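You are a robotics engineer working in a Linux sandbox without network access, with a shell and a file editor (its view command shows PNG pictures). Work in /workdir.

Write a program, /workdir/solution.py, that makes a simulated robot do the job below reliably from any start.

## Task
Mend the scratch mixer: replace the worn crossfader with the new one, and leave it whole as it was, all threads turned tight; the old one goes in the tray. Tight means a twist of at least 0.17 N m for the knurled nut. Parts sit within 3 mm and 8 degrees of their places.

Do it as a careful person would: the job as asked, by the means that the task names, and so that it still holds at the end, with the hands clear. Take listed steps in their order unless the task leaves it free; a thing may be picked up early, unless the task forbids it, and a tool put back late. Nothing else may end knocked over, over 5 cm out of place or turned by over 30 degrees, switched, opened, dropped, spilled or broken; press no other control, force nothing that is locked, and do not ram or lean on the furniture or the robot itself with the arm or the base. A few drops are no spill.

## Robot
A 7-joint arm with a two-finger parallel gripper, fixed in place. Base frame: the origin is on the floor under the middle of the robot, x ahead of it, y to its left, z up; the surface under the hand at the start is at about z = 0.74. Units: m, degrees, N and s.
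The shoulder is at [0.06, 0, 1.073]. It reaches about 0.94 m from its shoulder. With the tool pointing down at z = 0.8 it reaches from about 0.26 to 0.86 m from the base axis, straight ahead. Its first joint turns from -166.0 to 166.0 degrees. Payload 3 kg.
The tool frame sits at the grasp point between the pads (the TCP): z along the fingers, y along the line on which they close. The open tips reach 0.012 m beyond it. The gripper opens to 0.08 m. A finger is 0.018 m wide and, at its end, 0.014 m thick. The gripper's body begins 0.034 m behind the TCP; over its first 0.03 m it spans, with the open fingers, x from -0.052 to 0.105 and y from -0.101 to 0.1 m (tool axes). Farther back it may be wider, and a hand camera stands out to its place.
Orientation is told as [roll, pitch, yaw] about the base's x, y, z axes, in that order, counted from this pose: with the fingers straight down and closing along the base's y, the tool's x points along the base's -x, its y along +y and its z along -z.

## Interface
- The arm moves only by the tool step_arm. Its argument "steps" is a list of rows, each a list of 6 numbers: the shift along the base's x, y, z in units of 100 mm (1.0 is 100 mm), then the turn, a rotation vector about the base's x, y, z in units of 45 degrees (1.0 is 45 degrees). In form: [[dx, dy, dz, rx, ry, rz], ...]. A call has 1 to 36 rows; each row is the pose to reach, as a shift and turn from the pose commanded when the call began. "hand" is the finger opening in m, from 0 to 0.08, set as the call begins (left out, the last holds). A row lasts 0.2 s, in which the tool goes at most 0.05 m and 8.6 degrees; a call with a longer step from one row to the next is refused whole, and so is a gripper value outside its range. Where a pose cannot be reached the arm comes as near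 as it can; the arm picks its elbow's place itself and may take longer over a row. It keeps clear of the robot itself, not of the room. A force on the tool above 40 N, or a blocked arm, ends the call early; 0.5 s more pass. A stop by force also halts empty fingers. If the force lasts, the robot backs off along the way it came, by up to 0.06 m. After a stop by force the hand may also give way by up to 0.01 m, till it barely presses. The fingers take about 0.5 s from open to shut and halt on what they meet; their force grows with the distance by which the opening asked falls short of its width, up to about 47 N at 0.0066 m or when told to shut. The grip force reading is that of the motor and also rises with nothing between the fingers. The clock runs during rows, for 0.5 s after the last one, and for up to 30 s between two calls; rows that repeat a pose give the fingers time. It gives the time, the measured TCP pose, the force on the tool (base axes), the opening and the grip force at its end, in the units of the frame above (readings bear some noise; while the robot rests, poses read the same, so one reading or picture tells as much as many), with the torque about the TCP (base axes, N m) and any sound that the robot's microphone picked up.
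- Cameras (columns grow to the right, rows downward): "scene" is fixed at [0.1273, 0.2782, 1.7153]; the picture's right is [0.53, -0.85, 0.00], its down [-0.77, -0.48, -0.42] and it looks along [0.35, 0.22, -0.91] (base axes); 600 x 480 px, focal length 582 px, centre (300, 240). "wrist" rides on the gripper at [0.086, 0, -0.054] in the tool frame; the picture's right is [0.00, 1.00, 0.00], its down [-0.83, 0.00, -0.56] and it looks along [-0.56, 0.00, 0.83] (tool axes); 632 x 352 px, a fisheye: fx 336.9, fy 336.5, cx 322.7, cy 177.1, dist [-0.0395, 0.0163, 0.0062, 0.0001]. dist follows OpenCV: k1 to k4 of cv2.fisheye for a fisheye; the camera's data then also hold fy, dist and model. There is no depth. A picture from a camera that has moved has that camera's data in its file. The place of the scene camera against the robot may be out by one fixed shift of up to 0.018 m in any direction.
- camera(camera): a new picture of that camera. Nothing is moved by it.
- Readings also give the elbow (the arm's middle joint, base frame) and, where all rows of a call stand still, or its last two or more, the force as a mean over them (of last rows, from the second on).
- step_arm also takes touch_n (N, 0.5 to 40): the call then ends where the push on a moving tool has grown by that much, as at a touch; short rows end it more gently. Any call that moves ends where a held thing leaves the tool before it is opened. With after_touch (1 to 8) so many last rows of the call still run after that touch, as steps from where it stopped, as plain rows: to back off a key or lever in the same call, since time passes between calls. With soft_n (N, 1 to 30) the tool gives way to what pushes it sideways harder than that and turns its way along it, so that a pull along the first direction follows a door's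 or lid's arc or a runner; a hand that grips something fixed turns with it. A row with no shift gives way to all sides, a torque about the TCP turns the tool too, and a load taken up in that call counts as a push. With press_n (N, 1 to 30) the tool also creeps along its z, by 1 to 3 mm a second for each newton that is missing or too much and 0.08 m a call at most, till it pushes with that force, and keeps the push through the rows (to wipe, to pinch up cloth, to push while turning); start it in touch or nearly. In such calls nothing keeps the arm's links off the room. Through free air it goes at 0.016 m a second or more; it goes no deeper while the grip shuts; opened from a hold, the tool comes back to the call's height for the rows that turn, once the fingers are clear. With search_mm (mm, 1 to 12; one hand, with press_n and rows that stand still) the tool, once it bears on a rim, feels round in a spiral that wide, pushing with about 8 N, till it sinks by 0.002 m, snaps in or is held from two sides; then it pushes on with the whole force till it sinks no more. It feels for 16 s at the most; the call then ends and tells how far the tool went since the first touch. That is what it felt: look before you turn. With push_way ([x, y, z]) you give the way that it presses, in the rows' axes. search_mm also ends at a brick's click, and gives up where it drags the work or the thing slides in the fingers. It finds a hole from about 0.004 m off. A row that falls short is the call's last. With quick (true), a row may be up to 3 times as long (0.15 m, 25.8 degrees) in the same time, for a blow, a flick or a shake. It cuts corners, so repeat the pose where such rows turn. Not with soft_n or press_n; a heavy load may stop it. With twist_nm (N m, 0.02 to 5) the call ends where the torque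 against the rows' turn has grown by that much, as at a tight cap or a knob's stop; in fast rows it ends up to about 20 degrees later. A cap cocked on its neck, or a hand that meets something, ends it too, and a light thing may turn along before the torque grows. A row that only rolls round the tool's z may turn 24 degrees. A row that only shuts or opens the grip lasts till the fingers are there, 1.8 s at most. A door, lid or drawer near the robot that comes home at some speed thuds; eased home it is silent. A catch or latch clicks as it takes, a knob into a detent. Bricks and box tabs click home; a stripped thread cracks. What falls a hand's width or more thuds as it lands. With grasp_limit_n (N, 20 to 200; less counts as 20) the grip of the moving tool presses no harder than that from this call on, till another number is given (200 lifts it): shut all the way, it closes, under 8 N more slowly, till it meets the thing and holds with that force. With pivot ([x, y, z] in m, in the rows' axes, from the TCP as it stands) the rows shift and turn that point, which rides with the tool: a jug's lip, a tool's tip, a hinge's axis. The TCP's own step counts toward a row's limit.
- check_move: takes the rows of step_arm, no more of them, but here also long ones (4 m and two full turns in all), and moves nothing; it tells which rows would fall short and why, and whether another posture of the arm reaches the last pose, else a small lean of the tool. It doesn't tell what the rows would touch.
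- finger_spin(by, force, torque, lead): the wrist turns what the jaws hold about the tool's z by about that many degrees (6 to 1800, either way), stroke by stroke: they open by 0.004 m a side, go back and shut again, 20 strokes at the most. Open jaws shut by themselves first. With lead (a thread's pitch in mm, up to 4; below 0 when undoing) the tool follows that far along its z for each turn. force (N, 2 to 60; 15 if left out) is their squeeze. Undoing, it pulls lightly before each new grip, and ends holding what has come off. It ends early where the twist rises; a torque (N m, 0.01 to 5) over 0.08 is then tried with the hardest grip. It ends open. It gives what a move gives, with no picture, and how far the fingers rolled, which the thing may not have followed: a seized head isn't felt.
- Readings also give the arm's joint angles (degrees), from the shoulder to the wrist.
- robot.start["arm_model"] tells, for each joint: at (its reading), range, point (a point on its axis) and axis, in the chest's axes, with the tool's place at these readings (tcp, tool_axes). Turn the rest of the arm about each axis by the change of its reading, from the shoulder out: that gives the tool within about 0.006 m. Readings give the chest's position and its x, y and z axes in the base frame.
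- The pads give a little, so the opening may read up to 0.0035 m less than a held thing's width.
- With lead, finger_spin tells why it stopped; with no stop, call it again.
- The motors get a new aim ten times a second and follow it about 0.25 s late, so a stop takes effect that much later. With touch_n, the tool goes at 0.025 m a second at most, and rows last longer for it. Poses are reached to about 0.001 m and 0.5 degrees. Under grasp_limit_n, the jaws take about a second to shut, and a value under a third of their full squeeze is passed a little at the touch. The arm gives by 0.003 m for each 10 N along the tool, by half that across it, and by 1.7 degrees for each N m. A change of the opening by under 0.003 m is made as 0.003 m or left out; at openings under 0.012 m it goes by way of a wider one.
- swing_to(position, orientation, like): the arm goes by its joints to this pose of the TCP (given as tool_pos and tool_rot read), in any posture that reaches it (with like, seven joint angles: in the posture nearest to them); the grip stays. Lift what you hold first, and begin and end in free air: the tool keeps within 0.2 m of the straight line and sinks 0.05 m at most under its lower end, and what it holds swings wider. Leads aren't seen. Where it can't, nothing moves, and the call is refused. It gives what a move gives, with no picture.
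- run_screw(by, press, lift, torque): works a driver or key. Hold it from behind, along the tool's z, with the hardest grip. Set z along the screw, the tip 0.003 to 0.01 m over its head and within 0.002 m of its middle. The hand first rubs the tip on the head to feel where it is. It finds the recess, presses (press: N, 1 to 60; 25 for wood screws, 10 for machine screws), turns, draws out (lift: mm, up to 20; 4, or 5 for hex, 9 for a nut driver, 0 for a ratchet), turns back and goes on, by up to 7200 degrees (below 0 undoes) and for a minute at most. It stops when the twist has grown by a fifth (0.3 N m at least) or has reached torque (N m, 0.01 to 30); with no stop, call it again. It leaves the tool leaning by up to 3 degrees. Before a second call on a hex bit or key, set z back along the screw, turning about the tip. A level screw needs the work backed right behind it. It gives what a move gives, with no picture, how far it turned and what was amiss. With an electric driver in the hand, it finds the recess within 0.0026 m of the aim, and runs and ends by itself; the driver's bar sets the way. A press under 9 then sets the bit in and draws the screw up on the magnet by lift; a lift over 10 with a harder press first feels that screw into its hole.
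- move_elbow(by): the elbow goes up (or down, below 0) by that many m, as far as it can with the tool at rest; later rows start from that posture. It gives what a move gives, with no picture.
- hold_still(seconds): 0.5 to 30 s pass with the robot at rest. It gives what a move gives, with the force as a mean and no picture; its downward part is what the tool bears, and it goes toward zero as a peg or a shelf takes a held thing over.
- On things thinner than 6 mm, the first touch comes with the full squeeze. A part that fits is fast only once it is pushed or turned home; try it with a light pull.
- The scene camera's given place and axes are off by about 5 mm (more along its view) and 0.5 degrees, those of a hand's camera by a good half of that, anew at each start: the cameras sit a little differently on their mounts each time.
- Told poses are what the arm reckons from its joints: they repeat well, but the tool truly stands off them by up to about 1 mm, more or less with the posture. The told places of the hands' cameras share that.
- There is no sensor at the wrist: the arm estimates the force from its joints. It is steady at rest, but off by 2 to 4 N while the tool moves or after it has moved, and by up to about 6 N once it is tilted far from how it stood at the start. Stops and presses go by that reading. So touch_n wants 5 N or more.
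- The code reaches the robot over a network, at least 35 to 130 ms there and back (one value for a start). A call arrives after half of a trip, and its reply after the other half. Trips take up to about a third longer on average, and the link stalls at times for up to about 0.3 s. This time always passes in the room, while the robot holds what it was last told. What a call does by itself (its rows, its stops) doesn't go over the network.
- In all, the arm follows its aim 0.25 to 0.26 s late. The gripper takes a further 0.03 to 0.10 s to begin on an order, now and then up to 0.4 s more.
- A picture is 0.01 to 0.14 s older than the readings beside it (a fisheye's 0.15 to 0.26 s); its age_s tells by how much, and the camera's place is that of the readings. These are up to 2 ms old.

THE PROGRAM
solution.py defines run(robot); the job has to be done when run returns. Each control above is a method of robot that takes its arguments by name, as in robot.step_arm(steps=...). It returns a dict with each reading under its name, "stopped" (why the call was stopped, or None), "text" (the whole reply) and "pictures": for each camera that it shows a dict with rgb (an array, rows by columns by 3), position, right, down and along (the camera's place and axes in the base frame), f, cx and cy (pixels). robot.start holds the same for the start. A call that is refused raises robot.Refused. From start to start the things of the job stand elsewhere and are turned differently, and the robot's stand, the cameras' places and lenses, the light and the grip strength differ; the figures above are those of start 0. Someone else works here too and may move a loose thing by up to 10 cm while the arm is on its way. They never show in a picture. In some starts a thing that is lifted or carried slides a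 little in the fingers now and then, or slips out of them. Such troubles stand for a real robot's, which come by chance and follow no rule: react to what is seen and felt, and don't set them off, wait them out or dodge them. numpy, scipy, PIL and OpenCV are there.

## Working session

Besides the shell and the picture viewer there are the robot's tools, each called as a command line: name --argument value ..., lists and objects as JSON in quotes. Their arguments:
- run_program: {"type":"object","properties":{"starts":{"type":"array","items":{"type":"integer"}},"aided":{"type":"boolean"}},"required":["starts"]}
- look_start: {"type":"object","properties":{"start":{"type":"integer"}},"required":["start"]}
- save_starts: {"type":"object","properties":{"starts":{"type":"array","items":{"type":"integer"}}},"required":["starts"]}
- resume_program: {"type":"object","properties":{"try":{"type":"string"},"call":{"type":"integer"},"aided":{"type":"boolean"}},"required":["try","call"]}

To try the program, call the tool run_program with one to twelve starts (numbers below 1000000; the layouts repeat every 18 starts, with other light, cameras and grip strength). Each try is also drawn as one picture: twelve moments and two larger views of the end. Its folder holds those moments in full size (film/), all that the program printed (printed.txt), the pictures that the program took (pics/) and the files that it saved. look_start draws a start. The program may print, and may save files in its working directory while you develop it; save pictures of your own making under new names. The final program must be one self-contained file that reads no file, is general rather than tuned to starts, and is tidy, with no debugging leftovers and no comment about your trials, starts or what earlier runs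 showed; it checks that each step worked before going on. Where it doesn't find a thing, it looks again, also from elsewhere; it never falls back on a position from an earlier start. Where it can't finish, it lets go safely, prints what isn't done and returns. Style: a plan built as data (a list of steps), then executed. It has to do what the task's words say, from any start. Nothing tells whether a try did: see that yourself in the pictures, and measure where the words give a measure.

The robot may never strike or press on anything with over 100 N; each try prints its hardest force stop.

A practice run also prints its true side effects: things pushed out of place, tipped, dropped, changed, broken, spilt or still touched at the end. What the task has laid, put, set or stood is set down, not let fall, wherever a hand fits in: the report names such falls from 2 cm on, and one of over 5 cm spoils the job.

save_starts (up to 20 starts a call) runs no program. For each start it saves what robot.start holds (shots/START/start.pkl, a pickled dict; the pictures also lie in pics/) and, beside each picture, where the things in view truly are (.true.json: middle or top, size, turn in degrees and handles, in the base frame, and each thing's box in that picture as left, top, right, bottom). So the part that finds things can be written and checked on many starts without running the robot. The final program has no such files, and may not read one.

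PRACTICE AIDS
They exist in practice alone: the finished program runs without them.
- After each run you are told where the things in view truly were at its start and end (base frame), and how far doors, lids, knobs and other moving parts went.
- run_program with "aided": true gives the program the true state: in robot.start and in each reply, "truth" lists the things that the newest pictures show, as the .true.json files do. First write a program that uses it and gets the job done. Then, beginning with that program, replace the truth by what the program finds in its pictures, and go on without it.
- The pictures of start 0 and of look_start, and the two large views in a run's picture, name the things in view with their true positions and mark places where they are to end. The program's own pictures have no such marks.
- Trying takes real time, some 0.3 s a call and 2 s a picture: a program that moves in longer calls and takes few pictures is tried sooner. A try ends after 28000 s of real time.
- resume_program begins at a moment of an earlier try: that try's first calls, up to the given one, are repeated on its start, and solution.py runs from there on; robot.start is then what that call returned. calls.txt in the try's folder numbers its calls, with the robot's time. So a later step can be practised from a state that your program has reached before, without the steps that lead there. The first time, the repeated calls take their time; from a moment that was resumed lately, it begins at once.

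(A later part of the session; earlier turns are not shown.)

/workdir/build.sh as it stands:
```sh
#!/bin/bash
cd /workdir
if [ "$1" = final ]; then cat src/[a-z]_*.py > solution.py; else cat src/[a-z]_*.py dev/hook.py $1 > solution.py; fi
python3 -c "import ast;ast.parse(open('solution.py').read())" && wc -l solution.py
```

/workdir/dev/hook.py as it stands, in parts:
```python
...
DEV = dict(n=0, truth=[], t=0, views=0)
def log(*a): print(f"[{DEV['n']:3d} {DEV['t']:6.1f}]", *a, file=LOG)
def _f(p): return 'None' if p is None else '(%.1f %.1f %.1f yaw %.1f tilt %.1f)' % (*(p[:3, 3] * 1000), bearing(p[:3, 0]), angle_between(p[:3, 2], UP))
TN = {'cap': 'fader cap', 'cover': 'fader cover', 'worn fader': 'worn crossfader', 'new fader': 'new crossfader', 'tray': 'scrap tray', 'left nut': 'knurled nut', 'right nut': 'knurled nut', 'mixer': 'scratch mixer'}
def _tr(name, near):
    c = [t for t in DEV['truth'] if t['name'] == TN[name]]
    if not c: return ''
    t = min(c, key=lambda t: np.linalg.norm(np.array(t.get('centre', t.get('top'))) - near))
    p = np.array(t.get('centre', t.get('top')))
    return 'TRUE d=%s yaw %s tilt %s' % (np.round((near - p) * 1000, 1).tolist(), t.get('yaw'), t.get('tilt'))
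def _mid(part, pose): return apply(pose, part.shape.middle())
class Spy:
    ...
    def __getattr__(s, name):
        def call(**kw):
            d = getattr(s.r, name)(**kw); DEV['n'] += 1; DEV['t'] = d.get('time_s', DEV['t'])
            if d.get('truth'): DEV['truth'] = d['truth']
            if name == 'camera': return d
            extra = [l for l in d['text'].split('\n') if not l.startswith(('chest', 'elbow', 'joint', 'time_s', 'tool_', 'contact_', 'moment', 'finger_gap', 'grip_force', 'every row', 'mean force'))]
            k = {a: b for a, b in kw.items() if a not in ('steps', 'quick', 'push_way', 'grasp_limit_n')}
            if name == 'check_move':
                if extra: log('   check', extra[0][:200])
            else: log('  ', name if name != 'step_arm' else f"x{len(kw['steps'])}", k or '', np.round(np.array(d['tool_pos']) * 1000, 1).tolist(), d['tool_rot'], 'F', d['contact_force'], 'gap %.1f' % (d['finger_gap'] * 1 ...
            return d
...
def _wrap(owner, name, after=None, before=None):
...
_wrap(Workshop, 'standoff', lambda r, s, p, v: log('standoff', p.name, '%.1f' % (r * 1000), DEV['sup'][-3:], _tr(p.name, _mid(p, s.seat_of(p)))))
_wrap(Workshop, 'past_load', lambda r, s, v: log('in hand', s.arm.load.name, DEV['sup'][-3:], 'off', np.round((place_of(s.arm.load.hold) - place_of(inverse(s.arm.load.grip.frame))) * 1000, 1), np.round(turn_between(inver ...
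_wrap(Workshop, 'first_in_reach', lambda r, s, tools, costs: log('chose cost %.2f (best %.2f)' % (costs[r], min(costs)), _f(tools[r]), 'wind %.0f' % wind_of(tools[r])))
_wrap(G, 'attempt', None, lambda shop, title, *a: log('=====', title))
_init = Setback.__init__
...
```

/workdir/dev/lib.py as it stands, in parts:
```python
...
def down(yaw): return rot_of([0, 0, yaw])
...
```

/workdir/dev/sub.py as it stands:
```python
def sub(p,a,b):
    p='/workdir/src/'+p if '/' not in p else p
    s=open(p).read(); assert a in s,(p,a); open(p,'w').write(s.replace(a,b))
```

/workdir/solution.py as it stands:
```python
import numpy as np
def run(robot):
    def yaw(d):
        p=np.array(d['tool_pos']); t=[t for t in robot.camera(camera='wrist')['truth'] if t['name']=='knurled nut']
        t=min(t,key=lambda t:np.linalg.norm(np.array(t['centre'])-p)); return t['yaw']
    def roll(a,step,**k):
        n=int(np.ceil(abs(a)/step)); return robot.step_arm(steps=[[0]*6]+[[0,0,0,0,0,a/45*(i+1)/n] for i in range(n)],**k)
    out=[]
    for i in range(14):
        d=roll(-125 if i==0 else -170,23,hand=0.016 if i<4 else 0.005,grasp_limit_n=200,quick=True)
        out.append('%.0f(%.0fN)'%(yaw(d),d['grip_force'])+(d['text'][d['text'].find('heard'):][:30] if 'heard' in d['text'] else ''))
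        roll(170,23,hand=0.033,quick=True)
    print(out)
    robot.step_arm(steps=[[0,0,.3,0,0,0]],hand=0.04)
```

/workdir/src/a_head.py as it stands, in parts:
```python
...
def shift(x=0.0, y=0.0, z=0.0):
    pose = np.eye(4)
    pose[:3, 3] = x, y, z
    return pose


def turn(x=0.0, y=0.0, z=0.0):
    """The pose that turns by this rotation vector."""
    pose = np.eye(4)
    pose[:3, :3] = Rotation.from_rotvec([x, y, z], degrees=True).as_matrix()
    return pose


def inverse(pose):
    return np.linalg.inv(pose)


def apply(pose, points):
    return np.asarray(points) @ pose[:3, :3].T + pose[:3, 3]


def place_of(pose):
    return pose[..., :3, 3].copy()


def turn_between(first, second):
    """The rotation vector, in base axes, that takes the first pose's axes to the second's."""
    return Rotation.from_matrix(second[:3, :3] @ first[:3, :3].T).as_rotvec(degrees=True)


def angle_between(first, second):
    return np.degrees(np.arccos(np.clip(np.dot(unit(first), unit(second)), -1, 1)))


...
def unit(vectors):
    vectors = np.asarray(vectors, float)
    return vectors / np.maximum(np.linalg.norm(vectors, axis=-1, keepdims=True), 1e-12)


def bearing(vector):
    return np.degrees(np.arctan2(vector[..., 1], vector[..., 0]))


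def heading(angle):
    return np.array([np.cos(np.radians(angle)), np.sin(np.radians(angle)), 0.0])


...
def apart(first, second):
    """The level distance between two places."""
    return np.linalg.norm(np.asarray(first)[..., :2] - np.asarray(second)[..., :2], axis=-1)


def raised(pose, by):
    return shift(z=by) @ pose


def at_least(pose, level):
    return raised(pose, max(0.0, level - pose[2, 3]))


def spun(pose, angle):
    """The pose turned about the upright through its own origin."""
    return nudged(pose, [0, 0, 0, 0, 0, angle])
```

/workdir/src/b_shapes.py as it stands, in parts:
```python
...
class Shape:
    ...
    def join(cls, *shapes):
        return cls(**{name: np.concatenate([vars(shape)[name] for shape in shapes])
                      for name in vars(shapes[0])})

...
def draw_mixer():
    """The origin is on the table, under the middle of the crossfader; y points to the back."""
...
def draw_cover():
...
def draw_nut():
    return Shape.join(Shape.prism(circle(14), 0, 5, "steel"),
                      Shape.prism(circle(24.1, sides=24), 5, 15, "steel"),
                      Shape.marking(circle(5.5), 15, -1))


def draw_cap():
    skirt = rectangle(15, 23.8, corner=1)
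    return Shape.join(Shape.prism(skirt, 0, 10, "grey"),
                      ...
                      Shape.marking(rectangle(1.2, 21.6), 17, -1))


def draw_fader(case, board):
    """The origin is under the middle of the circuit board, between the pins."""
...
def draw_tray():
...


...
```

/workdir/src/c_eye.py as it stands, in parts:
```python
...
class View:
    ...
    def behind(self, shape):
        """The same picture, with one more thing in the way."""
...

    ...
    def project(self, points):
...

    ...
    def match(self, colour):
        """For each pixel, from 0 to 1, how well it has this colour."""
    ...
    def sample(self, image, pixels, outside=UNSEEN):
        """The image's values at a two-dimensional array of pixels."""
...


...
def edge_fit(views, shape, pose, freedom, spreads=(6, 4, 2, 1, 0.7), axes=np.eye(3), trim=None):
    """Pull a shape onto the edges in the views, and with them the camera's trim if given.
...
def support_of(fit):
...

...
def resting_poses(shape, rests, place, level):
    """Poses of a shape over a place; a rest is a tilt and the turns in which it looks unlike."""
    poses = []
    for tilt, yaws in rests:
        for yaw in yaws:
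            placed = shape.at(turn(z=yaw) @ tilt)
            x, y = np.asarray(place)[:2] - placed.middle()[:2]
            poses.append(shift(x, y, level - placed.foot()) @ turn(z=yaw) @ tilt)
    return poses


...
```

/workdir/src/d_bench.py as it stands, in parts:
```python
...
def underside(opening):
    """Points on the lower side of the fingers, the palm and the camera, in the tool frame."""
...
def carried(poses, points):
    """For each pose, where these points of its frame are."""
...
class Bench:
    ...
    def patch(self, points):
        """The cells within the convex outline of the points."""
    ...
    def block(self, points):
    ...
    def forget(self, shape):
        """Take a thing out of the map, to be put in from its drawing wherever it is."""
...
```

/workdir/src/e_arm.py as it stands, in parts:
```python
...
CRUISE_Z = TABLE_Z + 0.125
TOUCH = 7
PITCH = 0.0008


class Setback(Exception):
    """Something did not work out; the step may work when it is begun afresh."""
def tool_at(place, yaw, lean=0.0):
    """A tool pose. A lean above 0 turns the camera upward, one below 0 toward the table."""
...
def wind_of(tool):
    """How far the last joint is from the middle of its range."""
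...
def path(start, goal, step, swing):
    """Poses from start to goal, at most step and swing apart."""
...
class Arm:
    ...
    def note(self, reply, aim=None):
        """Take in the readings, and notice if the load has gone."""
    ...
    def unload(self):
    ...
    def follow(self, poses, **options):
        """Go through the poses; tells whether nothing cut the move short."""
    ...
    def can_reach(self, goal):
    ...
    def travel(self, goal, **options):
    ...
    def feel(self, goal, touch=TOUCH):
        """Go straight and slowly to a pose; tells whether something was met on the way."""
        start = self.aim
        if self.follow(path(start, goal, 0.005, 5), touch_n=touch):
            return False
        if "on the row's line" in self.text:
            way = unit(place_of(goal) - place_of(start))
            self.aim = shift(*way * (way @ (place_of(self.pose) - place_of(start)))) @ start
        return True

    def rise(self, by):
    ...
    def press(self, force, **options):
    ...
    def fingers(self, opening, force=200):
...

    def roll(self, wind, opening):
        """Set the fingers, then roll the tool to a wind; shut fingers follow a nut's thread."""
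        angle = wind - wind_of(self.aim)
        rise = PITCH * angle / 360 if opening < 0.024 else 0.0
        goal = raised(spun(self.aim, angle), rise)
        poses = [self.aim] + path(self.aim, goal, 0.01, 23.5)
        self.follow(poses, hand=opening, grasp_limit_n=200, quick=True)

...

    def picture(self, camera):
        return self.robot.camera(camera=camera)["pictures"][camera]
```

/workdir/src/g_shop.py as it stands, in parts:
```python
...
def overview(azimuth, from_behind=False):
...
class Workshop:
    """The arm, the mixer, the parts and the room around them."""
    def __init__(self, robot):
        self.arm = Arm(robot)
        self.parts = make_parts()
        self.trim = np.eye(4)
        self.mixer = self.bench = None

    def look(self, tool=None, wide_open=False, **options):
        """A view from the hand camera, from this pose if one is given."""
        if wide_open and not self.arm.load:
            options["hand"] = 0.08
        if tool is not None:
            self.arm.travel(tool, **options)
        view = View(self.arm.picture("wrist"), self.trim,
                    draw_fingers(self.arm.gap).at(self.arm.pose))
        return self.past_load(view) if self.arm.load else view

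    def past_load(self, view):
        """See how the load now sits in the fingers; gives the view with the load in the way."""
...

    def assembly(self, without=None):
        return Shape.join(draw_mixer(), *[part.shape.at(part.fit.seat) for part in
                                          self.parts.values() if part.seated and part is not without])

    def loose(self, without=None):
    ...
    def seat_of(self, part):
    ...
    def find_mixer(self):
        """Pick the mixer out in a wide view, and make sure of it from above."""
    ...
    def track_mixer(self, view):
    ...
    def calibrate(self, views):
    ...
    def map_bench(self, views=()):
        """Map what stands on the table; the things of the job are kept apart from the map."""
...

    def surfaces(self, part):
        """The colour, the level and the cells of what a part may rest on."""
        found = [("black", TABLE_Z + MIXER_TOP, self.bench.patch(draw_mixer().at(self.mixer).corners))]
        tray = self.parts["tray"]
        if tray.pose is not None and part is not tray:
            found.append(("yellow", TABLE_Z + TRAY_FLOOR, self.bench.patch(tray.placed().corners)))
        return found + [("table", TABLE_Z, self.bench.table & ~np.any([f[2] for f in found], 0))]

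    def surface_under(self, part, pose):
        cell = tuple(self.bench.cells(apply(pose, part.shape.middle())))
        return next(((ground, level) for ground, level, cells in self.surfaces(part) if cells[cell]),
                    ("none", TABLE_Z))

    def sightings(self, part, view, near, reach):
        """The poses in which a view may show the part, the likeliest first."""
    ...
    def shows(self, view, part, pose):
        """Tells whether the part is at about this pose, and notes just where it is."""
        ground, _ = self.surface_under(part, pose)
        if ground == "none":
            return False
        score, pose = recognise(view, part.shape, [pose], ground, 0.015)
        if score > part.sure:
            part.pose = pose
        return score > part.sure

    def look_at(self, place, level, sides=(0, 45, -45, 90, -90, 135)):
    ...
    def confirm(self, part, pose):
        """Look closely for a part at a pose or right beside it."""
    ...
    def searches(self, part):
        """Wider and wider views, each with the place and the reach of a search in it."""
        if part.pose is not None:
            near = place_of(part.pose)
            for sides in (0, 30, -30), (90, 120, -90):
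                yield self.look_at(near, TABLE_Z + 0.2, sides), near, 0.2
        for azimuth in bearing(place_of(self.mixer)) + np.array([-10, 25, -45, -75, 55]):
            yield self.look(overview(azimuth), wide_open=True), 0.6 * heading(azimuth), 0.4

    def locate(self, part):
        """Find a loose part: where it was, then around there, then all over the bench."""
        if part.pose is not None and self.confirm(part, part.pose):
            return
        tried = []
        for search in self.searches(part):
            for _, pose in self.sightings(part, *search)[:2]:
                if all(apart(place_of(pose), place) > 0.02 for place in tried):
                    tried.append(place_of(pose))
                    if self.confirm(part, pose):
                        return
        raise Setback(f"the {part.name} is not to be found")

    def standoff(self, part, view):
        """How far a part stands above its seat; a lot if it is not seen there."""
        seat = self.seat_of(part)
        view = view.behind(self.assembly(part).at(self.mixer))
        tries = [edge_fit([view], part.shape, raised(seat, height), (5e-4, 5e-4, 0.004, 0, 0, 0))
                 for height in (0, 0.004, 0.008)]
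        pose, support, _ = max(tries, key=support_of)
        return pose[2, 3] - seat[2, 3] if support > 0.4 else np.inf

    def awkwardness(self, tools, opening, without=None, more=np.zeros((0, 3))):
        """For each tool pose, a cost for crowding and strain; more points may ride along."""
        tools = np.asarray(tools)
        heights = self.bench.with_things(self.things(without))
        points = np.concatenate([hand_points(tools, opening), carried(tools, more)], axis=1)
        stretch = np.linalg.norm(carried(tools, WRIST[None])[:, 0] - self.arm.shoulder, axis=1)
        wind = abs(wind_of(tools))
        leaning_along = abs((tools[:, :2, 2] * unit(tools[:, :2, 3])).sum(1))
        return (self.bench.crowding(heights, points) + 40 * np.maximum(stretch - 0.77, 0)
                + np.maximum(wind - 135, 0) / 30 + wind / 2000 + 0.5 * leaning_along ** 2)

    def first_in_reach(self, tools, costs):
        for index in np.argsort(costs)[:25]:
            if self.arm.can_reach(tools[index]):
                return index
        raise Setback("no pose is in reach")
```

```bash
cd /workdir && mkdir -p old && cp -r src old/src_017 && cat > src/f_parts.py <<'EOF'


# ------------------------------------------------------------------ the things of the job

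UPRIGHT, LEANING, ON_SIDE, ON_TOP = np.eye(4), turn(x=47), turn(x=90), turn(x=180)
ON_BROAD_SIDE = ON_SIDE @ turn(z=90)
HALF_TURN, FULL_TURN = range(0, 180, 20), range(0, 360, 20)
MIXER_TOP, COVER_TOP, TRAY_FLOOR, NUT_HEIGHT = 0.055, 0.073, 0.004, 0.015

# A grip: the tool's pose in the part's frame, the part's width, the opening before, the force,
# and the tilt in which the part is put down with it.
Grip = namedtuple("Grip", "frame width opening force down")
# A rest: a tilt, the turns in which it looks unlike, the grips from above that move the part,
# and the leaning grip that tips it toward standing upright.
Rest = namedtuple("Rest", "tilt yaws grips tipping")
# A fit: the part's pose on the mixer, how far above that it first meets it, and its push.
Fit = namedtuple("Fit", "seat entry push")


def grip_on(down, y, z, yaw, width, lean=0, force=40):
    """A grip, given in millimetres from the origin of the part as it is put down."""
    frame = inverse(down) @ tool_at((0, y / 1000, z / 1000), yaw, lean)
    return Grip(frame, width / 1000, min(width / 1000 + 0.021, 0.08), force, down)


def both_ways(down, y, z, yaw, width):
    return [grip_on(down, y, z, yaw + half, width) for half in (0, 180)]


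def fader_rests():
    tipping = grip_on(UPRIGHT, 6, 11, -90, 73.5, lean=-38)
    across = [grip._replace(opening=0.04) for grip in both_ways(ON_SIDE, -7, 15, 0, 13.5)]
    return [Rest(UPRIGHT, HALF_TURN, [grip_on(UPRIGHT, 0, 14, 180, 21.5, force=45)], None),
            Rest(LEANING, FULL_TURN, both_ways(LEANING, -5, 9, 90, 73.5), tipping),
            Rest(ON_SIDE, FULL_TURN, across + both_ways(ON_SIDE, -7, 8, 90, 73.5), tipping)]


def nut_rests():
    return [Rest(UPRIGHT, [0], [grip_on(UPRIGHT, 0, 16, 180, 24)], None),
            Rest(LEANING, FULL_TURN, both_ways(LEANING, -7, 11, 90, 24),
                 grip_on(UPRIGHT, 0, 16, -90, 24, lean=-15)),
            Rest(ON_SIDE, FULL_TURN, both_ways(ON_SIDE, -10, 3, 90, 24),
                 grip_on(UPRIGHT, 6.5, 17.5, -90, 24, lean=-34)),
            Rest(ON_TOP, [0], both_ways(ON_TOP, 0, 0, 90, 24),
                 grip_on(ON_SIDE, 3.5, 5.5, -90, 24, lean=-34))]


def cap_rests():
    return [Rest(UPRIGHT, HALF_TURN, [grip_on(UPRIGHT, 0, 14, 90, 14.7, force=35)], None),
            Rest(ON_SIDE, FULL_TURN, both_ways(ON_SIDE, -6, 5, 90, 14.7),
                 grip_on(UPRIGHT, 6.5, 17.5, -90, 14.7, lean=-34)),
            Rest(ON_BROAD_SIDE, FULL_TURN, both_ways(ON_BROAD_SIDE, -8, 7, 90, 23.5),
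                 grip_on(turn(z=90), 11, 17.5, -90, 23.5, lean=-34))]


class Part:
    """A thing, the ways in which it can rest (upright first), and what is known of it.

    It is seated on the mixer, or held (hold is its pose in the tool frame), or loose at pose.
    A close look has to score more than sure to count as a sight of it.
    """

    def __init__(self, name, shape, colour, rests, fit=None, seated=True, sure=0.47):
        self.name, self.shape, self.colour, self.rests = name, shape, colour, rests
        self.fit, self.seated, self.sure = fit, seated, sure
        self.top_grip = rests[0].grips[0] if fit else None
        self.pose = self.hold = self.grip = None

    def placed(self):
        return self.shape.at(self.pose)

    def is_nut(self):
        return self.name.endswith("nut")

    def rest_like(self, pose):
        return max(self.rests, key=lambda rest: rest.tilt[2] @ pose[2, [0, 1, 2]].tolist().__add__([0]))

    def upright(self):
        return self.pose[2, 2] > 0.9

    def held_well(self):
        """Tells whether it sits in the fingers as it has to for going onto the mixer."""
        slide = self.hold @ self.top_grip.frame
        return (self.grip is self.top_grip and np.linalg.norm(place_of(slide)) < 0.006
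                and angle_between(slide[:3, 2], UP) < 8)


def make_parts():
    fader_fit = Fit(shift(z=MIXER_TOP), 0.010, 26)
    parts = [
        Part("cap", draw_cap(), "grey", cap_rests(), Fit(shift(z=0.075), 0.010, 15)),
        Part("cover", draw_cover(), "red",
             [Rest(UPRIGHT, HALF_TURN, [grip_on(UPRIGHT, 0, 15, 180, 39.5)], None)],
             Fit(shift(z=MIXER_TOP), 0.028, 8)),
        Part("worn fader", draw_fader("rust", "any"), "rust", fader_rests(), fader_fit, sure=0.38),
        Part("new fader", draw_fader("steel", "board"), "grey", fader_rests(), fader_fit, False),
        Part("tray", draw_tray(), "yellow", [Rest(UPRIGHT, HALF_TURN, [], None)], None, False, 0.3),
    ]
    parts += [Part(f"{side} nut", draw_nut(), "grey", nut_rests(),
                   Fit(shift(x, 0, COVER_TOP), 0.010, 6))
              for side, x in (("left", -0.051), ("right", 0.051))]
    return {part.name: part for part in parts}
EOF
cat > src/h_hand.py <<'EOF'


# ------------------------------------------------------------------ handling

HOVER = 0.055
ROOMY = 0.8  # the awkwardness up to which a pose is good enough
ON_NUT = shift(z=NUT_HEIGHT)


def grasp(shop, part, grip):
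    """Come down on a part and shut the fingers on it."""
    arm, tool = shop.arm, part.pose @ grip.frame
    arm.travel(raised(tool, 0.035), hand=grip.opening)
    if arm.feel(tool) and arm.pose[2, 3] > tool[2, 3] + 0.002:
        shop.note_snag()
        raise Setback(f"the fingers met something on their way to the {part.name}")
    arm.fingers(0, grip.force)
    if abs(arm.gap - grip.width) > 0.003:
        raise Setback(f"the fingers missed the {part.name}")
    x, _, z = place_of(inverse(arm.pose) @ tool)
    part.grip, part.hold = grip, shift(x, 0, z) @ inverse(grip.frame)


def let_go(shop):
    part = shop.arm.unload()
    shop.arm.fingers(part.grip.opening)


def take(shop, part, grips, limit=np.inf):
    """Lift a loose part with the handiest of the grips; tells whether one was handy enough."""
    arm = shop.arm
    spins = range(0, 360, 30 if part.is_nut() else 180) if abs(part.pose[2, 2]) > 0.9 else [0]
    choices = [(spin, grip) for spin in spins for grip in grips]
    tools = [part.pose @ turn(z=spin) @ grip.frame for spin, grip in choices]
    costs = [shop.awkwardness([tool], grip.opening, part)[0] + 3 * grip.width
             + (spin == 180 and not part.is_nut()) * 3 for tool, (spin, grip) in zip(tools, choices)]
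    index = shop.first_in_reach(tools, costs, limit)
    if index is None:
        return False
    spin, grip = choices[index]
    part.pose = part.pose @ turn(z=spin)
    view = shop.look(raised(tools[index], HOVER), hand=grip.opening)
    if not shop.shows(view, part, part.pose):
        raise Setback(f"the {part.name} is no longer where it was")
    grasp(shop, part, grip)
    if not shop.see_hold(part, shop.look()):
        raise Setback(f"the {part.name} is not rightly between the fingers")
    arm.load = part
    arm.rise(HOVER)
    return True


def apron(part, pose):
    """Points on the table under and closely around a part."""
    corners = part.shape.at(pose).corners
    middle = corners.mean(0)
    outward = unit((corners - middle) * [1, 1, 0])
    hull = cv2.convexHull(np.float32((corners + 0.015 * outward)[:, :2].copy()))[:, 0]
    grid = middle[:2] + 0.012 * (np.argwhere(np.ones((17, 17))) - 8)
    grid = grid[[cv2.pointPolygonTest(hull, tuple(point), False) >= 0 for point in grid]]
    return np.c_[grid, np.full(len(grid), TABLE_Z)]


def free_spot(shop, later=None):
    """The handiest pose for the load on the table; later is a grip that has to have room there."""
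    part = shop.arm.load
    tilts = [(part.grip.down, range(0, 360, 15))]
    rests = np.array(resting_poses(part.shape, tilts, (0, 0), TABLE_Z))
    around = apply(part.hold @ inverse(rests[0]), apron(part, rests[0]))
    places, margins = shop.bench.places()
    radii, way = apart(places, (0, 0)), apart(places, place_of(shop.mixer))
    costs = 0.7 * way + 25 * np.maximum(0.07 + np.abs(part.shape.corners).max() - margins, 0)
    usable = (radii > 0.4) & (radii < 0.76) & (way < 0.6) & (costs < 1.5)
    poses = np.array([shift(*place) @ rests for place in places[usable]]).reshape(-1, 4, 4)
    tools = poses @ inverse(part.hold)
    costs = np.repeat(costs[usable], len(rests))
    costs += shop.awkwardness(tools, part.grip.opening, more=around)
    if later is not None:
        tools = poses @ later.frame
        costs += shop.awkwardness(tools, later.opening)
    return poses[shop.first_in_reach(tools, costs)]


def spot_on_nut(shop):
    """The best loose nut as a stand for the fader in the hand, and the fader's pose on it."""
    part, choices, costs = shop.arm.load, [], []
    for nut in shop.loose():
        if nut.is_nut() and nut.upright():
            poses = np.array([shift(*place_of(nut.pose)) @ turn(z=yaw) @ ON_NUT
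                              for yaw in range(0, 360, 10)])
            choices += [(nut, pose) for pose in poses]
            costs += list(shop.awkwardness(poses @ inverse(part.hold), part.grip.opening, nut)
                          + np.maximum(abs(wind_of(poses @ part.top_grip.frame)) - 135, 0) / 30)
    return choices[shop.first_in_reach([pose @ inverse(part.hold) for _, pose in choices], costs)]


def spot_in_tray(shop):
    """The load's pose in the tray; for a far tray the hand leans outward."""
    part, tray = shop.arm.load, shop.parts["tray"]
    sideways = heading(bearing(place_of(tray.pose)) + 90)
    choices = [(x, y, lean, yaw) for x in (-0.02, -0.01, 0, 0.01, 0.02) for y in (-0.015, 0, 0.015)
               for lean in (0, 6, 12, 18) for yaw in range(0, 360, 15)]
    tools = np.array([shift(*apply(tray.pose, (x, y, 0))) @ turn(*-lean * sideways)
                      @ tool_at((0, 0, 0), yaw) for x, y, lean, yaw in choices])
    tips = underside(part.grip.opening)
    points = carried(tools, np.vstack([part.shape.at(part.hold).corners, tips[tips[:, 2] > -0.01]]))
    tools[:, 2, 3] += TABLE_Z + TRAY_FLOOR - points[..., 2].min(1)
    extent = abs(apply(inverse(tray.pose), points)[..., :2]).max(1)
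    costs = (shop.awkwardness(tools, part.grip.opening, tray) + np.abs(choices) @ [4, 6, 0.03, 0]
             + 200 * np.maximum(extent - [0.055, 0.040], 0).sum(1))
    return tools[shop.first_in_reach(tools, costs)] @ part.hold


def set_down(shop, pose, on_table=True):
    """Lower the load till it bears, let go and draw back."""
    arm, part = shop.arm, shop.arm.load
    view = shop.look(raised(pose @ inverse(part.hold), HOVER))
    ground = apron(part, pose)
    covered = (view.sample(view.match("table"), view.project(ground)[None]) < 0.15).mean()
    if covered < 0.15 or not on_table:
        tool = pose @ inverse(part.hold)
        arm.travel(raised(tool, 0.025))
        arm.feel(raised(tool, -0.009))
    height = (arm.pose @ part.hold)[2, 3] - pose[2, 3]
    if height > 0.006 and on_table:
        shop.bench.block(ground)
    if not -0.004 < height <= 0.006:
        raise Setback(f"the {part.name} does not come to rest where it is meant to")
    let_go(shop)
    part.pose = raised(part.pose, -height)
    arm.rise(HOVER)


def park(shop):
    """Put the load by, with room for what comes next, and see how it stands there.

    The new fader would topple on its pins, so a nut serves as its stand.
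    """
    part, fader = shop.arm.load, shop.parts["new fader"]
    if part is fader and part.grip.down is UPRIGHT:
        shop.locate(spot_on_nut(shop)[0])
        set_down(shop, spot_on_nut(shop)[1], on_table=False)
    else:
        later = part.rest_like(part.grip.down).tipping or part.top_grip
        if part.is_nut() and later is part.top_grip and not (fader.seated or fader.upright()):
            later = fader.rests[-1].tipping
            later = later._replace(frame=ON_NUT @ turn(z=-90) @ later.frame)
        set_down(shop, free_spot(shop, later))
    if not shop.shows(shop.look(), part, part.pose):
        shop.locate(part)
EOF
cat > src/i_job.py <<'EOF'


# ------------------------------------------------------------------ work on the mixer

STROKE = 125  # a stroke of the wrist goes this far to either side of its middle
STROKES = 10  # enough for the length of a stud's thread
PITCH = 0.0008
NUT_FREE, NUT_LIGHT, NUT_FIRM = 0.033, 0.022, 0.016  # openings of the fingers
TIGHT = 0.3  # N m; well over what the task asks, as the arm's sense of twist is rough


def twirl(arm, way, squeeze, strokes, lowest=0.0):
    """Turn the nut between the fingers stroke by stroke: way 1 undoes it, way -1 does it up."""
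    for _ in range(strokes):
        arm.roll(-way * STROKE, NUT_FREE)
        arm.roll(way * STROKE, squeeze, max(way * PITCH * STROKE / 180, lowest - arm.aim[2, 3]))
    arm.roll(0, NUT_FREE)


def unseat(shop, part):
    """Take a part off the mixer."""
    arm = shop.arm
    if not shop.on_seat(part):
        raise Setback(f"the {part.name} is not on its seat")
    grasp(shop, part, part.top_grip)
    if part.is_nut():
        twirl(arm, 1, NUT_FIRM, STROKES)
        arm.fingers(0, part.grip.force)
    start = arm.aim
    arm.load, part.seated = part, False
    if arm.feel(raised(start, part.fit.entry + 0.008), part.fit.push + 5):
        arm.follow([start])
        let_go(shop)
        part.seated = True
        raise Setback(f"the {part.name} is still held fast")
    arm.rise(0.02)


def insert(shop, part):
    """Bring the load down on its seat, feel it in and push it home."""
    arm = shop.arm
    shop.over_seat(part)
    if not part.held_well():
        raise Setback(f"the {part.name} has slid in the fingers")
    tool = shop.seat_of(part) @ inverse(part.hold)
    thread = 0.005 if part.is_nut() else 0.0

    def height():
        return arm.pose[2, 3] - tool[2, 3] - thread

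    arm.travel(raised(tool, part.fit.entry + 0.008))
    arm.feel(raised(tool, -0.005))
    if height() > 0.002:
        arm.press(part.fit.push, search_mm=3)
    if height() > 0.003:
        raise Setback(f"the {part.name} does not go onto its seat")
    if not part.is_nut():
        arm.press(part.fit.push)


def run_down(shop, nut):
    """Spin the nut in the fingers down its thread with a light grip."""
    arm, lowest = shop.arm, (shop.seat_of(nut) @ nut.top_grip.frame)[2, 3]
    arm.roll(-STROKE, NUT_LIGHT)
    arm.unload()
    nut.seated = True
    twirl(arm, -1, NUT_LIGHT, STROKES - 1, lowest)


def tighten(shop, nut):
    """Turn a nut that is down with a firm grip, then feel that it takes the twist."""
    arm = shop.arm
    nut.pose = shop.seat_of(nut)
    grasp(shop, nut, nut.top_grip)
    for strokes in 3, 1, 1, 1:
        twirl(arm, -1, NUT_FIRM, strokes, arm.aim[2, 3])
        if arm.takes_twist(TIGHT):
            arm.fingers(nut.top_grip.opening)
            return
    raise Setback(f"the {nut.name} does not get tight")


def check_seat(shop, part):
    shop.arm.rise(0.03)
    if shop.standoff(part, shop.over_seat(part)) > 0.002:
        view = shop.look(shop.mixer @ tool_at((0, 0, 0.13), 100))
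        shop.track_mixer(view)
        if shop.standoff(part, view) > 0.002:
            raise Setback(f"the {part.name} is not home")


# ------------------------------------------------------------------ the steps of the job

def survey(shop):
    wide = shop.map_bench(shop.calibrate([shop.find_mixer()]))
    for part in shop.parts["tray"], shop.parts["new fader"]:
        found = [sighting for view in wide[:2]
                 for sighting in shop.sightings(part, view, place_of(shop.mixer), 0.45)]
        part.pose = max(found, key=score_of, default=(0, None))[1]
        shop.locate(part)
        shop.bench.forget(part.placed())


def pick_up(shop, part, tip=True):
    """Get a part into the hand from wherever it is; one that lies is tipped if there is room."""
    if shop.arm.load is part:
        return
    if not part.seated:
        shop.locate(part)
    if part.seated:
        unseat(shop, part)
        return
    rest = part.rest_like(part.pose)
    if not (tip and rest.tipping and take(shop, part, [rest.tipping], ROOMY + 0.2)):
        take(shop, part, rest.grips)


def set_aside(shop, part):
    for _ in range(4):
        pick_up(shop, part)
        park(shop)
        if part.upright():
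            return
    raise Setback(f"the {part.name} does not stay upright")


def scrap(shop, part):
    pick_up(shop, part, tip=False)
    shop.locate(shop.parts["tray"])
    set_down(shop, spot_in_tray(shop), on_table=False)
    shop.locate(part)
    if shop.surface_under(part, part.pose)[0] != "yellow":
        raise Setback(f"the {part.name} is not in the tray")


def fit(shop, part):
    pick_up(shop, part)
    if not part.held_well():
        set_aside(shop, part)
        pick_up(shop, part)
    insert(shop, part)
    if part.is_nut():
        run_down(shop, part)
        check_seat(shop, part)
        tighten(shop, part)
    else:
        let_go(shop)
        part.seated = True
    check_seat(shop, part)


def stand_clear(shop):
    shop.arm.travel(overview(bearing(place_of(shop.mixer))))


PLAN = [
    ("find the mixer, the tray and the new fader", survey),
    ("pull off the cap", set_aside, "cap"),
    ("undo the right nut", set_aside, "right nut"),
    ("stand the new fader up", set_aside, "new fader"),
    ("undo the left nut", set_aside, "left nut"),
    ("lift off the cover", set_aside, "cover"),
    ("put the worn fader in the tray", scrap, "worn fader"),
    ("plug in the new fader", fit, "new fader"),
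    ("put the cover back", fit, "cover"),
    ("do the left nut up tight", fit, "left nut"),
    ("do the right nut up tight", fit, "right nut"),
    ("push the cap on", fit, "cap"),
    ("take the hand away", stand_clear),
]
ATTEMPTS = 8


def withdraw(arm):
    """Get up from the work; fingers that carry nothing let go first."""
    if not arm.load and arm.gap < 0.077:
        arm.fingers(min(arm.gap + 0.016, 0.08))
    arm.rise(max(CRUISE_Z - arm.aim[2, 3], 0.005))


def attempt(shop, title, action, *names):
    """Carry out one step, beginning afresh after a setback; tells whether it is done."""
    for count in range(ATTEMPTS):
        try:
            if count:
                withdraw(shop.arm)
            action(shop, *[shop.parts[name] for name in names])
            return True
        except (Setback, shop.arm.robot.Refused) as trouble:
            print(f"{title}: {trouble}")
    return False


def give_up(shop):
    withdraw(shop.arm)
    if shop.arm.load:
        set_down(shop, free_spot(shop))
        withdraw(shop.arm)


def run(robot):
    shop = Workshop(robot)
    for index, step in enumerate(PLAN):
        if not attempt(shop, *step):
            attempt(shop, "let go", give_up)
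            print("Not done:", "; ".join(title for title, *_ in PLAN[index:]))
            return
    print("Done: the new fader is in, the mixer is whole and the worn fader is in the tray.")
EOF
cat > /tmp/e1.py <<'EOF'
exec(open('/workdir/dev/sub.py').read())
sub('f_parts.py','rest.tilt[2] @ pose[2, [0, 1, 2]].tolist().__add__([0]))','rest.tilt[2, :3] @ pose[2, :3])')
sub('c_eye.py','for tilt, yaws in rests:','for tilt, yaws, *_ in rests:')
sub('e_arm.py','PITCH = 0.0008\n','')
sub('e_arm.py','path(start, goal, 0.005, 5), touch_n=touch','path(start, goal, 0.003, 5), touch_n=touch')
s=open('/workdir/src/e_arm.py').read()
a=s.index('    def roll'); b=s.index('    def picture')
s=s[:a]+'''    def roll(self, wind, opening, rise=0.0):
        """Set the fingers, then roll the tool to a wind."""
        goal = raised(spun(self.aim, wind - wind_of(self.aim)), rise)
        poses = [self.aim] + path(self.aim, goal, 0.01, 23.5)
        self.follow(poses, hand=opening, grasp_limit_n=200, quick=True)

    def takes_twist(self, torque):
        """Turn what is between the fingers slowly clockwise; tells whether it resists so much."""
        self.fingers(0)
        return not self.follow(path(self.aim, spun(self.aim, -45), 0.01, 3), twist_nm=torque)

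'''+s[b:]
open('/workdir/src/e_arm.py','w').write(s)
s=open('/workdir/src/g_shop.py').read()
a=s.index('        return self.past_load(view)'); b=s.index('    def assembly')
s=s[:a]+'''        part = self.arm.load
        if part is None:
            return view
        self.see_hold(part, view)
        return view.behind(part.shape.at(self.arm.pose @ part.hold))

    def see_hold(self, part, view):
        """Note how a part now sits in the fingers; tells whether it is seen there."""
        tool = self.arm.pose

        def fitted(x, z, pitch, leeway=1.0):
            return edge_fit([view], part.shape, tool @ shift(x, 0, z) @ turn(y=pitch) @ part.hold,
                            leeway * np.array([0.004, 0.0007, 0.004, 1, 6, 1]), axes=tool[:3, :3])

        best = max((fitted(0, z, 0) for z in (0, 0.004)), key=support_of)
        if support_of(best) < 0.6:
            best = max((fitted(x, z, pitch) for x in (-0.006, 0, 0.006) for z in (-0.004, 0.003, 0.01)
                        for pitch in (-15, 0, 15)), key=support_of)
        seen, support = inverse(tool) @ best[0], support_of(best)
        moved = np.linalg.norm(place_of(seen) - place_of(part.hold)) > 0.0015 \\
            or np.linalg.norm(turn_between(part.hold, seen)) > 3
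        if moved and support > max(0.5, support_of(fitted(0, 0, 0, 0.03)) + 0.04):
            part.hold = seen
        return support > 0.5

'''+s[b:]
s=s.replace('self.mixer = self.bench = None','self.mixer = self.bench = self.snag = None')
a=s.index('    def surfaces'); b=s.index('    def surface_under')
s=s[:a]+'''    def surfaces(self, part):
        """The colour, the level and the outline of what a part may rest on, the topmost first."""
        cover, tray = self.parts["cover"], self.parts["tray"]
        found = [("black", MIXER_TOP, draw_mixer().at(self.mixer))]
        if cover.seated:
            found.insert(0, ("red", COVER_TOP, cover.shape.at(self.seat_of(cover))))
        if tray.pose is not None and part is not tray:
            found.append(("yellow", TRAY_FLOOR, tray.placed()))
        return [(colour, TABLE_Z + level, self.bench.patch(shape.corners))
                for colour, level, shape in found] + [("table", TABLE_Z, self.bench.table)]

'''+s[b:]
s=s.replace('''        if score > part.sure:
            part.pose = pose
        return score > part.sure
''','''        if score <= part.sure:
            return False
        if part.pose is not None and pose[2, 2] > 0.9 and pose[:3, 0] @ part.pose[:3, 0] < 0:
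            pose = spun(pose, 180)
        part.pose = pose
        return True
''')
s=s.replace('''        if part.pose is not None and self.confirm(part, part.pose):
            return
''','''        if part.pose is not None:
            near_seat = part.fit and apart(place_of(part.pose), place_of(self.seat_of(part))) < 0.03
            if near_seat and self.on_seat(part) or self.confirm(part, part.pose):
                return
''')
a=s.index('    def standoff'); b=s.index('    def awkwardness')
s=s[:a]+'''    def over_seat(self, part):
        """Look at the mixer from above a part's seat, and note where it stands now."""
        tool = at_least(raised(self.seat_of(part) @ part.top_grip.frame, 0.04), CRUISE_Z)
        view = self.look(tool, wide_open=True)
        self.track_mixer(view)
        return view

    def standoff(self, part, view):
        """How far a part stands above its seat; a lot if it is not seen there."""
        seat = self.seat_of(part)
        view = view.behind(self.assembly(part).at(self.mixer))
        tries = [edge_fit([view], part.shape, raised(seat, height), (5e-4, 5e-4, 0.004, 0, 0, 0))
                 for height in np.arange(0, part.fit.entry + 0.002, 0.004)]
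        pose, support, _ = max(tries, key=support_of)
        return pose[2, 3] - seat[2, 3] if support > 0.5 else np.inf

    def on_seat(self, part):
        """See whether a part is on its seat, home or not."""
        height = self.standoff(part, self.over_seat(part))
        part.seated = height < 0.04
        if part.seated or part.pose is None:
            part.pose = raised(self.seat_of(part), height if 0.002 < height < 0.04 else 0)
        return part.seated

    def note_snag(self):
        """Fingers that are stopped twice at one place have found something that the map lacks."""
        place = place_of(self.arm.pose)
        if self.snag is not None and apart(self.snag, place) < 0.01:
            points = apply(self.arm.pose, underside(self.arm.gap))
            self.bench.block(points[points[:, 2] < TABLE_Z + 0.03])
        self.snag = place

'''+s[b:]
a=s.index('    def first_in_reach')
s=s[:a]+'''    def first_in_reach(self, tools, costs, limit=np.inf):
        """Which of the tool poses in reach costs least; None if none keeps to a given limit."""
        for index in np.argsort(costs)[:25]:
            if costs[index] < limit and self.arm.can_reach(tools[index]):
                return index
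        if limit == np.inf:
            raise Setback("no pose is in reach")
        return None
'''
open('/workdir/src/g_shop.py','w').write(s)
h=open('/workdir/dev/hook.py').read()
import re
a=h.index("_wrap(Workshop, 'past_load'"); b=h.index("_wrap(G, 'attempt'")
h=h[:a]+'''_wrap(Workshop, 'see_hold', lambda r, s, p, v: log('in hand', p.name, r, DEV['sup'][-3:], 'off', np.round((place_of(p.hold) - place_of(inverse(p.grip.frame))) * 1000, 1), np.round(turn_between(inverse(p.grip.frame), p.hold), 1), _tr(p.name, _mid(p, s.arm.pose @ p.hold))))
_wrap(Workshop, 'first_in_reach', lambda r, s, tools, costs, *a: log('none of cost %.2f' % min(costs)) if r is None else log('chose cost %.2f (best %.2f)' % (costs[r], min(costs)), _f(tools[r]), 'wind %.0f' % wind_of(tools[r])))
'''+h[b:]
h=h.replace(""" / '.join(extra).replace(""",""" / '.join(x for x in extra if not x.startswith('stops so far')).replace(""")
open('/workdir/dev/hook.py','w').write(h)
EOF
python3 /tmp/e1.py; ./build.sh; python3 -m pyflakes solution.py 2>/dev/null | head; python3 - <<'EOF'
exec(open('/workdir/dev/t.py').read())
P=make_parts()
for n in ('new fader','left nut','cap'):
    p=P[n]
    for r in p.rests:
        pose=resting_poses(p.shape,[(r.tilt,[0])],(0,0),0)[0]
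        out=[]
        for g in r.grips[::2]+([r.tipping] if r.tipping else []):
            t=pose@g.frame; d=resting_poses(p.shape,[(g.down,[0])],(0,0),0)[0]@g.frame
            out.append('z%.1f lean %.0f clear %.1f -> z%.1f lean %.0f clear %.1f'%(t[2,3]*1e3,angle_between(t[:3,2],-UP),apply(t,underside(g.opening))[:,2].min()*1e3,d[2,3]*1e3,angle_between(d[:3,2],-UP),apply(d,underside(g.opening))[:,2].min()*1e3))
        print(n,'%.0f'%angle_between(r.tilt[:3,2],UP),p.rest_like(pose) is r,out)
EOF
```

```text
1572 solution.py
new fader 0 True ['z23.8 lean 0 clear 11.8 -> z23.8 lean 0 clear 11.8']
new fader 47 True ['z17.0 lean 0 clear 5.0 -> z17.0 lean 0 clear 5.0', 'z19.9 lean 9 clear 6.6 -> z20.8 lean 38 clear 0.8']
new fader 90 True ['z26.0 lean 0 clear 14.0 -> z26.0 lean 0 clear 14.0', 'z19.0 lean 0 clear 7.0 -> z19.0 lean 0 clear 7.0', 'z17.0 lean 52 clear 2.5 -> z20.8 lean 38 clear 0.8']
left nut 0 True ['z16.0 lean 0 clear 4.0 -> z16.0 lean 0 clear 4.0']
left nut 47 True ['z16.4 lean 0 clear 4.4 -> z16.4 lean 0 clear 4.4', 'z16.3 lean 32 clear 1.4 -> z16.0 lean 15 clear 2.1']
left nut 90 True ['z15.1 lean 0 clear 3.0 -> z15.1 lean 0 clear 3.0', 'z18.6 lean 56 clear 0.9 -> z17.5 lean 34 clear 2.5']
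left nut 180 True ['z15.1 lean 0 clear 3.0 -> z15.1 lean 0 clear 3.0', 'z18.6 lean 56 clear 0.9 -> z17.6 lean 34 clear 2.6']
cap 0 True ['z14.0 lean 0 clear 2.0 -> z14.0 lean 0 clear 2.0']
cap 90 True ['z16.9 lean 0 clear 4.9 -> z16.9 lean 0 clear 4.9', 'z18.4 lean 56 clear 0.7 -> z17.5 lean 34 clear 2.5']
cap 90 True ['z14.5 lean 0 clear 2.5 -> z14.5 lean 0 clear 2.5', 'z18.5 lean 56 clear 0.8 -> z17.5 lean 34 clear 2.5']
```

```bash
cd /workdir && cat > dev/inject.py <<'EOF'

# ---- dev fault injection: open the fingers now and then while carrying
import os
SEED, RATE, MOST = 1, 0.09, 5
_follow = Arm.follow
def follow(arm, poses, **options):
    if 'rng' not in DEV: DEV.update(rng=np.random.default_rng(SEED + int(abs(arm.pose[:3, 3] @ [1e4, 1e6, 1e5]))), drops=0)
    rng = DEV['rng']
    if arm.load and len(poses) > 2 and 'hand' not in options and DEV['drops'] < MOST and rng.random() < RATE:
        k = int(rng.integers(1, len(poses) - 1)); DEV['drops'] += 1
        if not _follow(arm, poses[:k], **options): return False
        part = arm.load; log('>>>>> DROP', part.name, _f(arm.pose @ part.hold))
        o = {a: b for a, b in options.items() if a == 'quick'}
        _follow(arm, [poses[k]], hand=min(0.08, part.grip.width + 0.02), grasp_limit_n=200, **o)
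        arm.note(dict(tool_rot=LAST['tool_rot'], tool_pos=LAST['tool_pos'], finger_gap=0.0, text='', stopped='x'))
    return _follow(arm, poses, **options)
Arm.follow = follow
LAST = {}
_wrap(Arm, 'note', None, lambda a, reply, *r: LAST.update(reply))
_unload = Arm.unload
def unload(arm):
    if arm.gap == 0.0: arm.gap = 0.079
    return _unload(arm)
Arm.unload = unload
EOF
./build.sh dev/inject.py
```

```text
1596 solution.py
```

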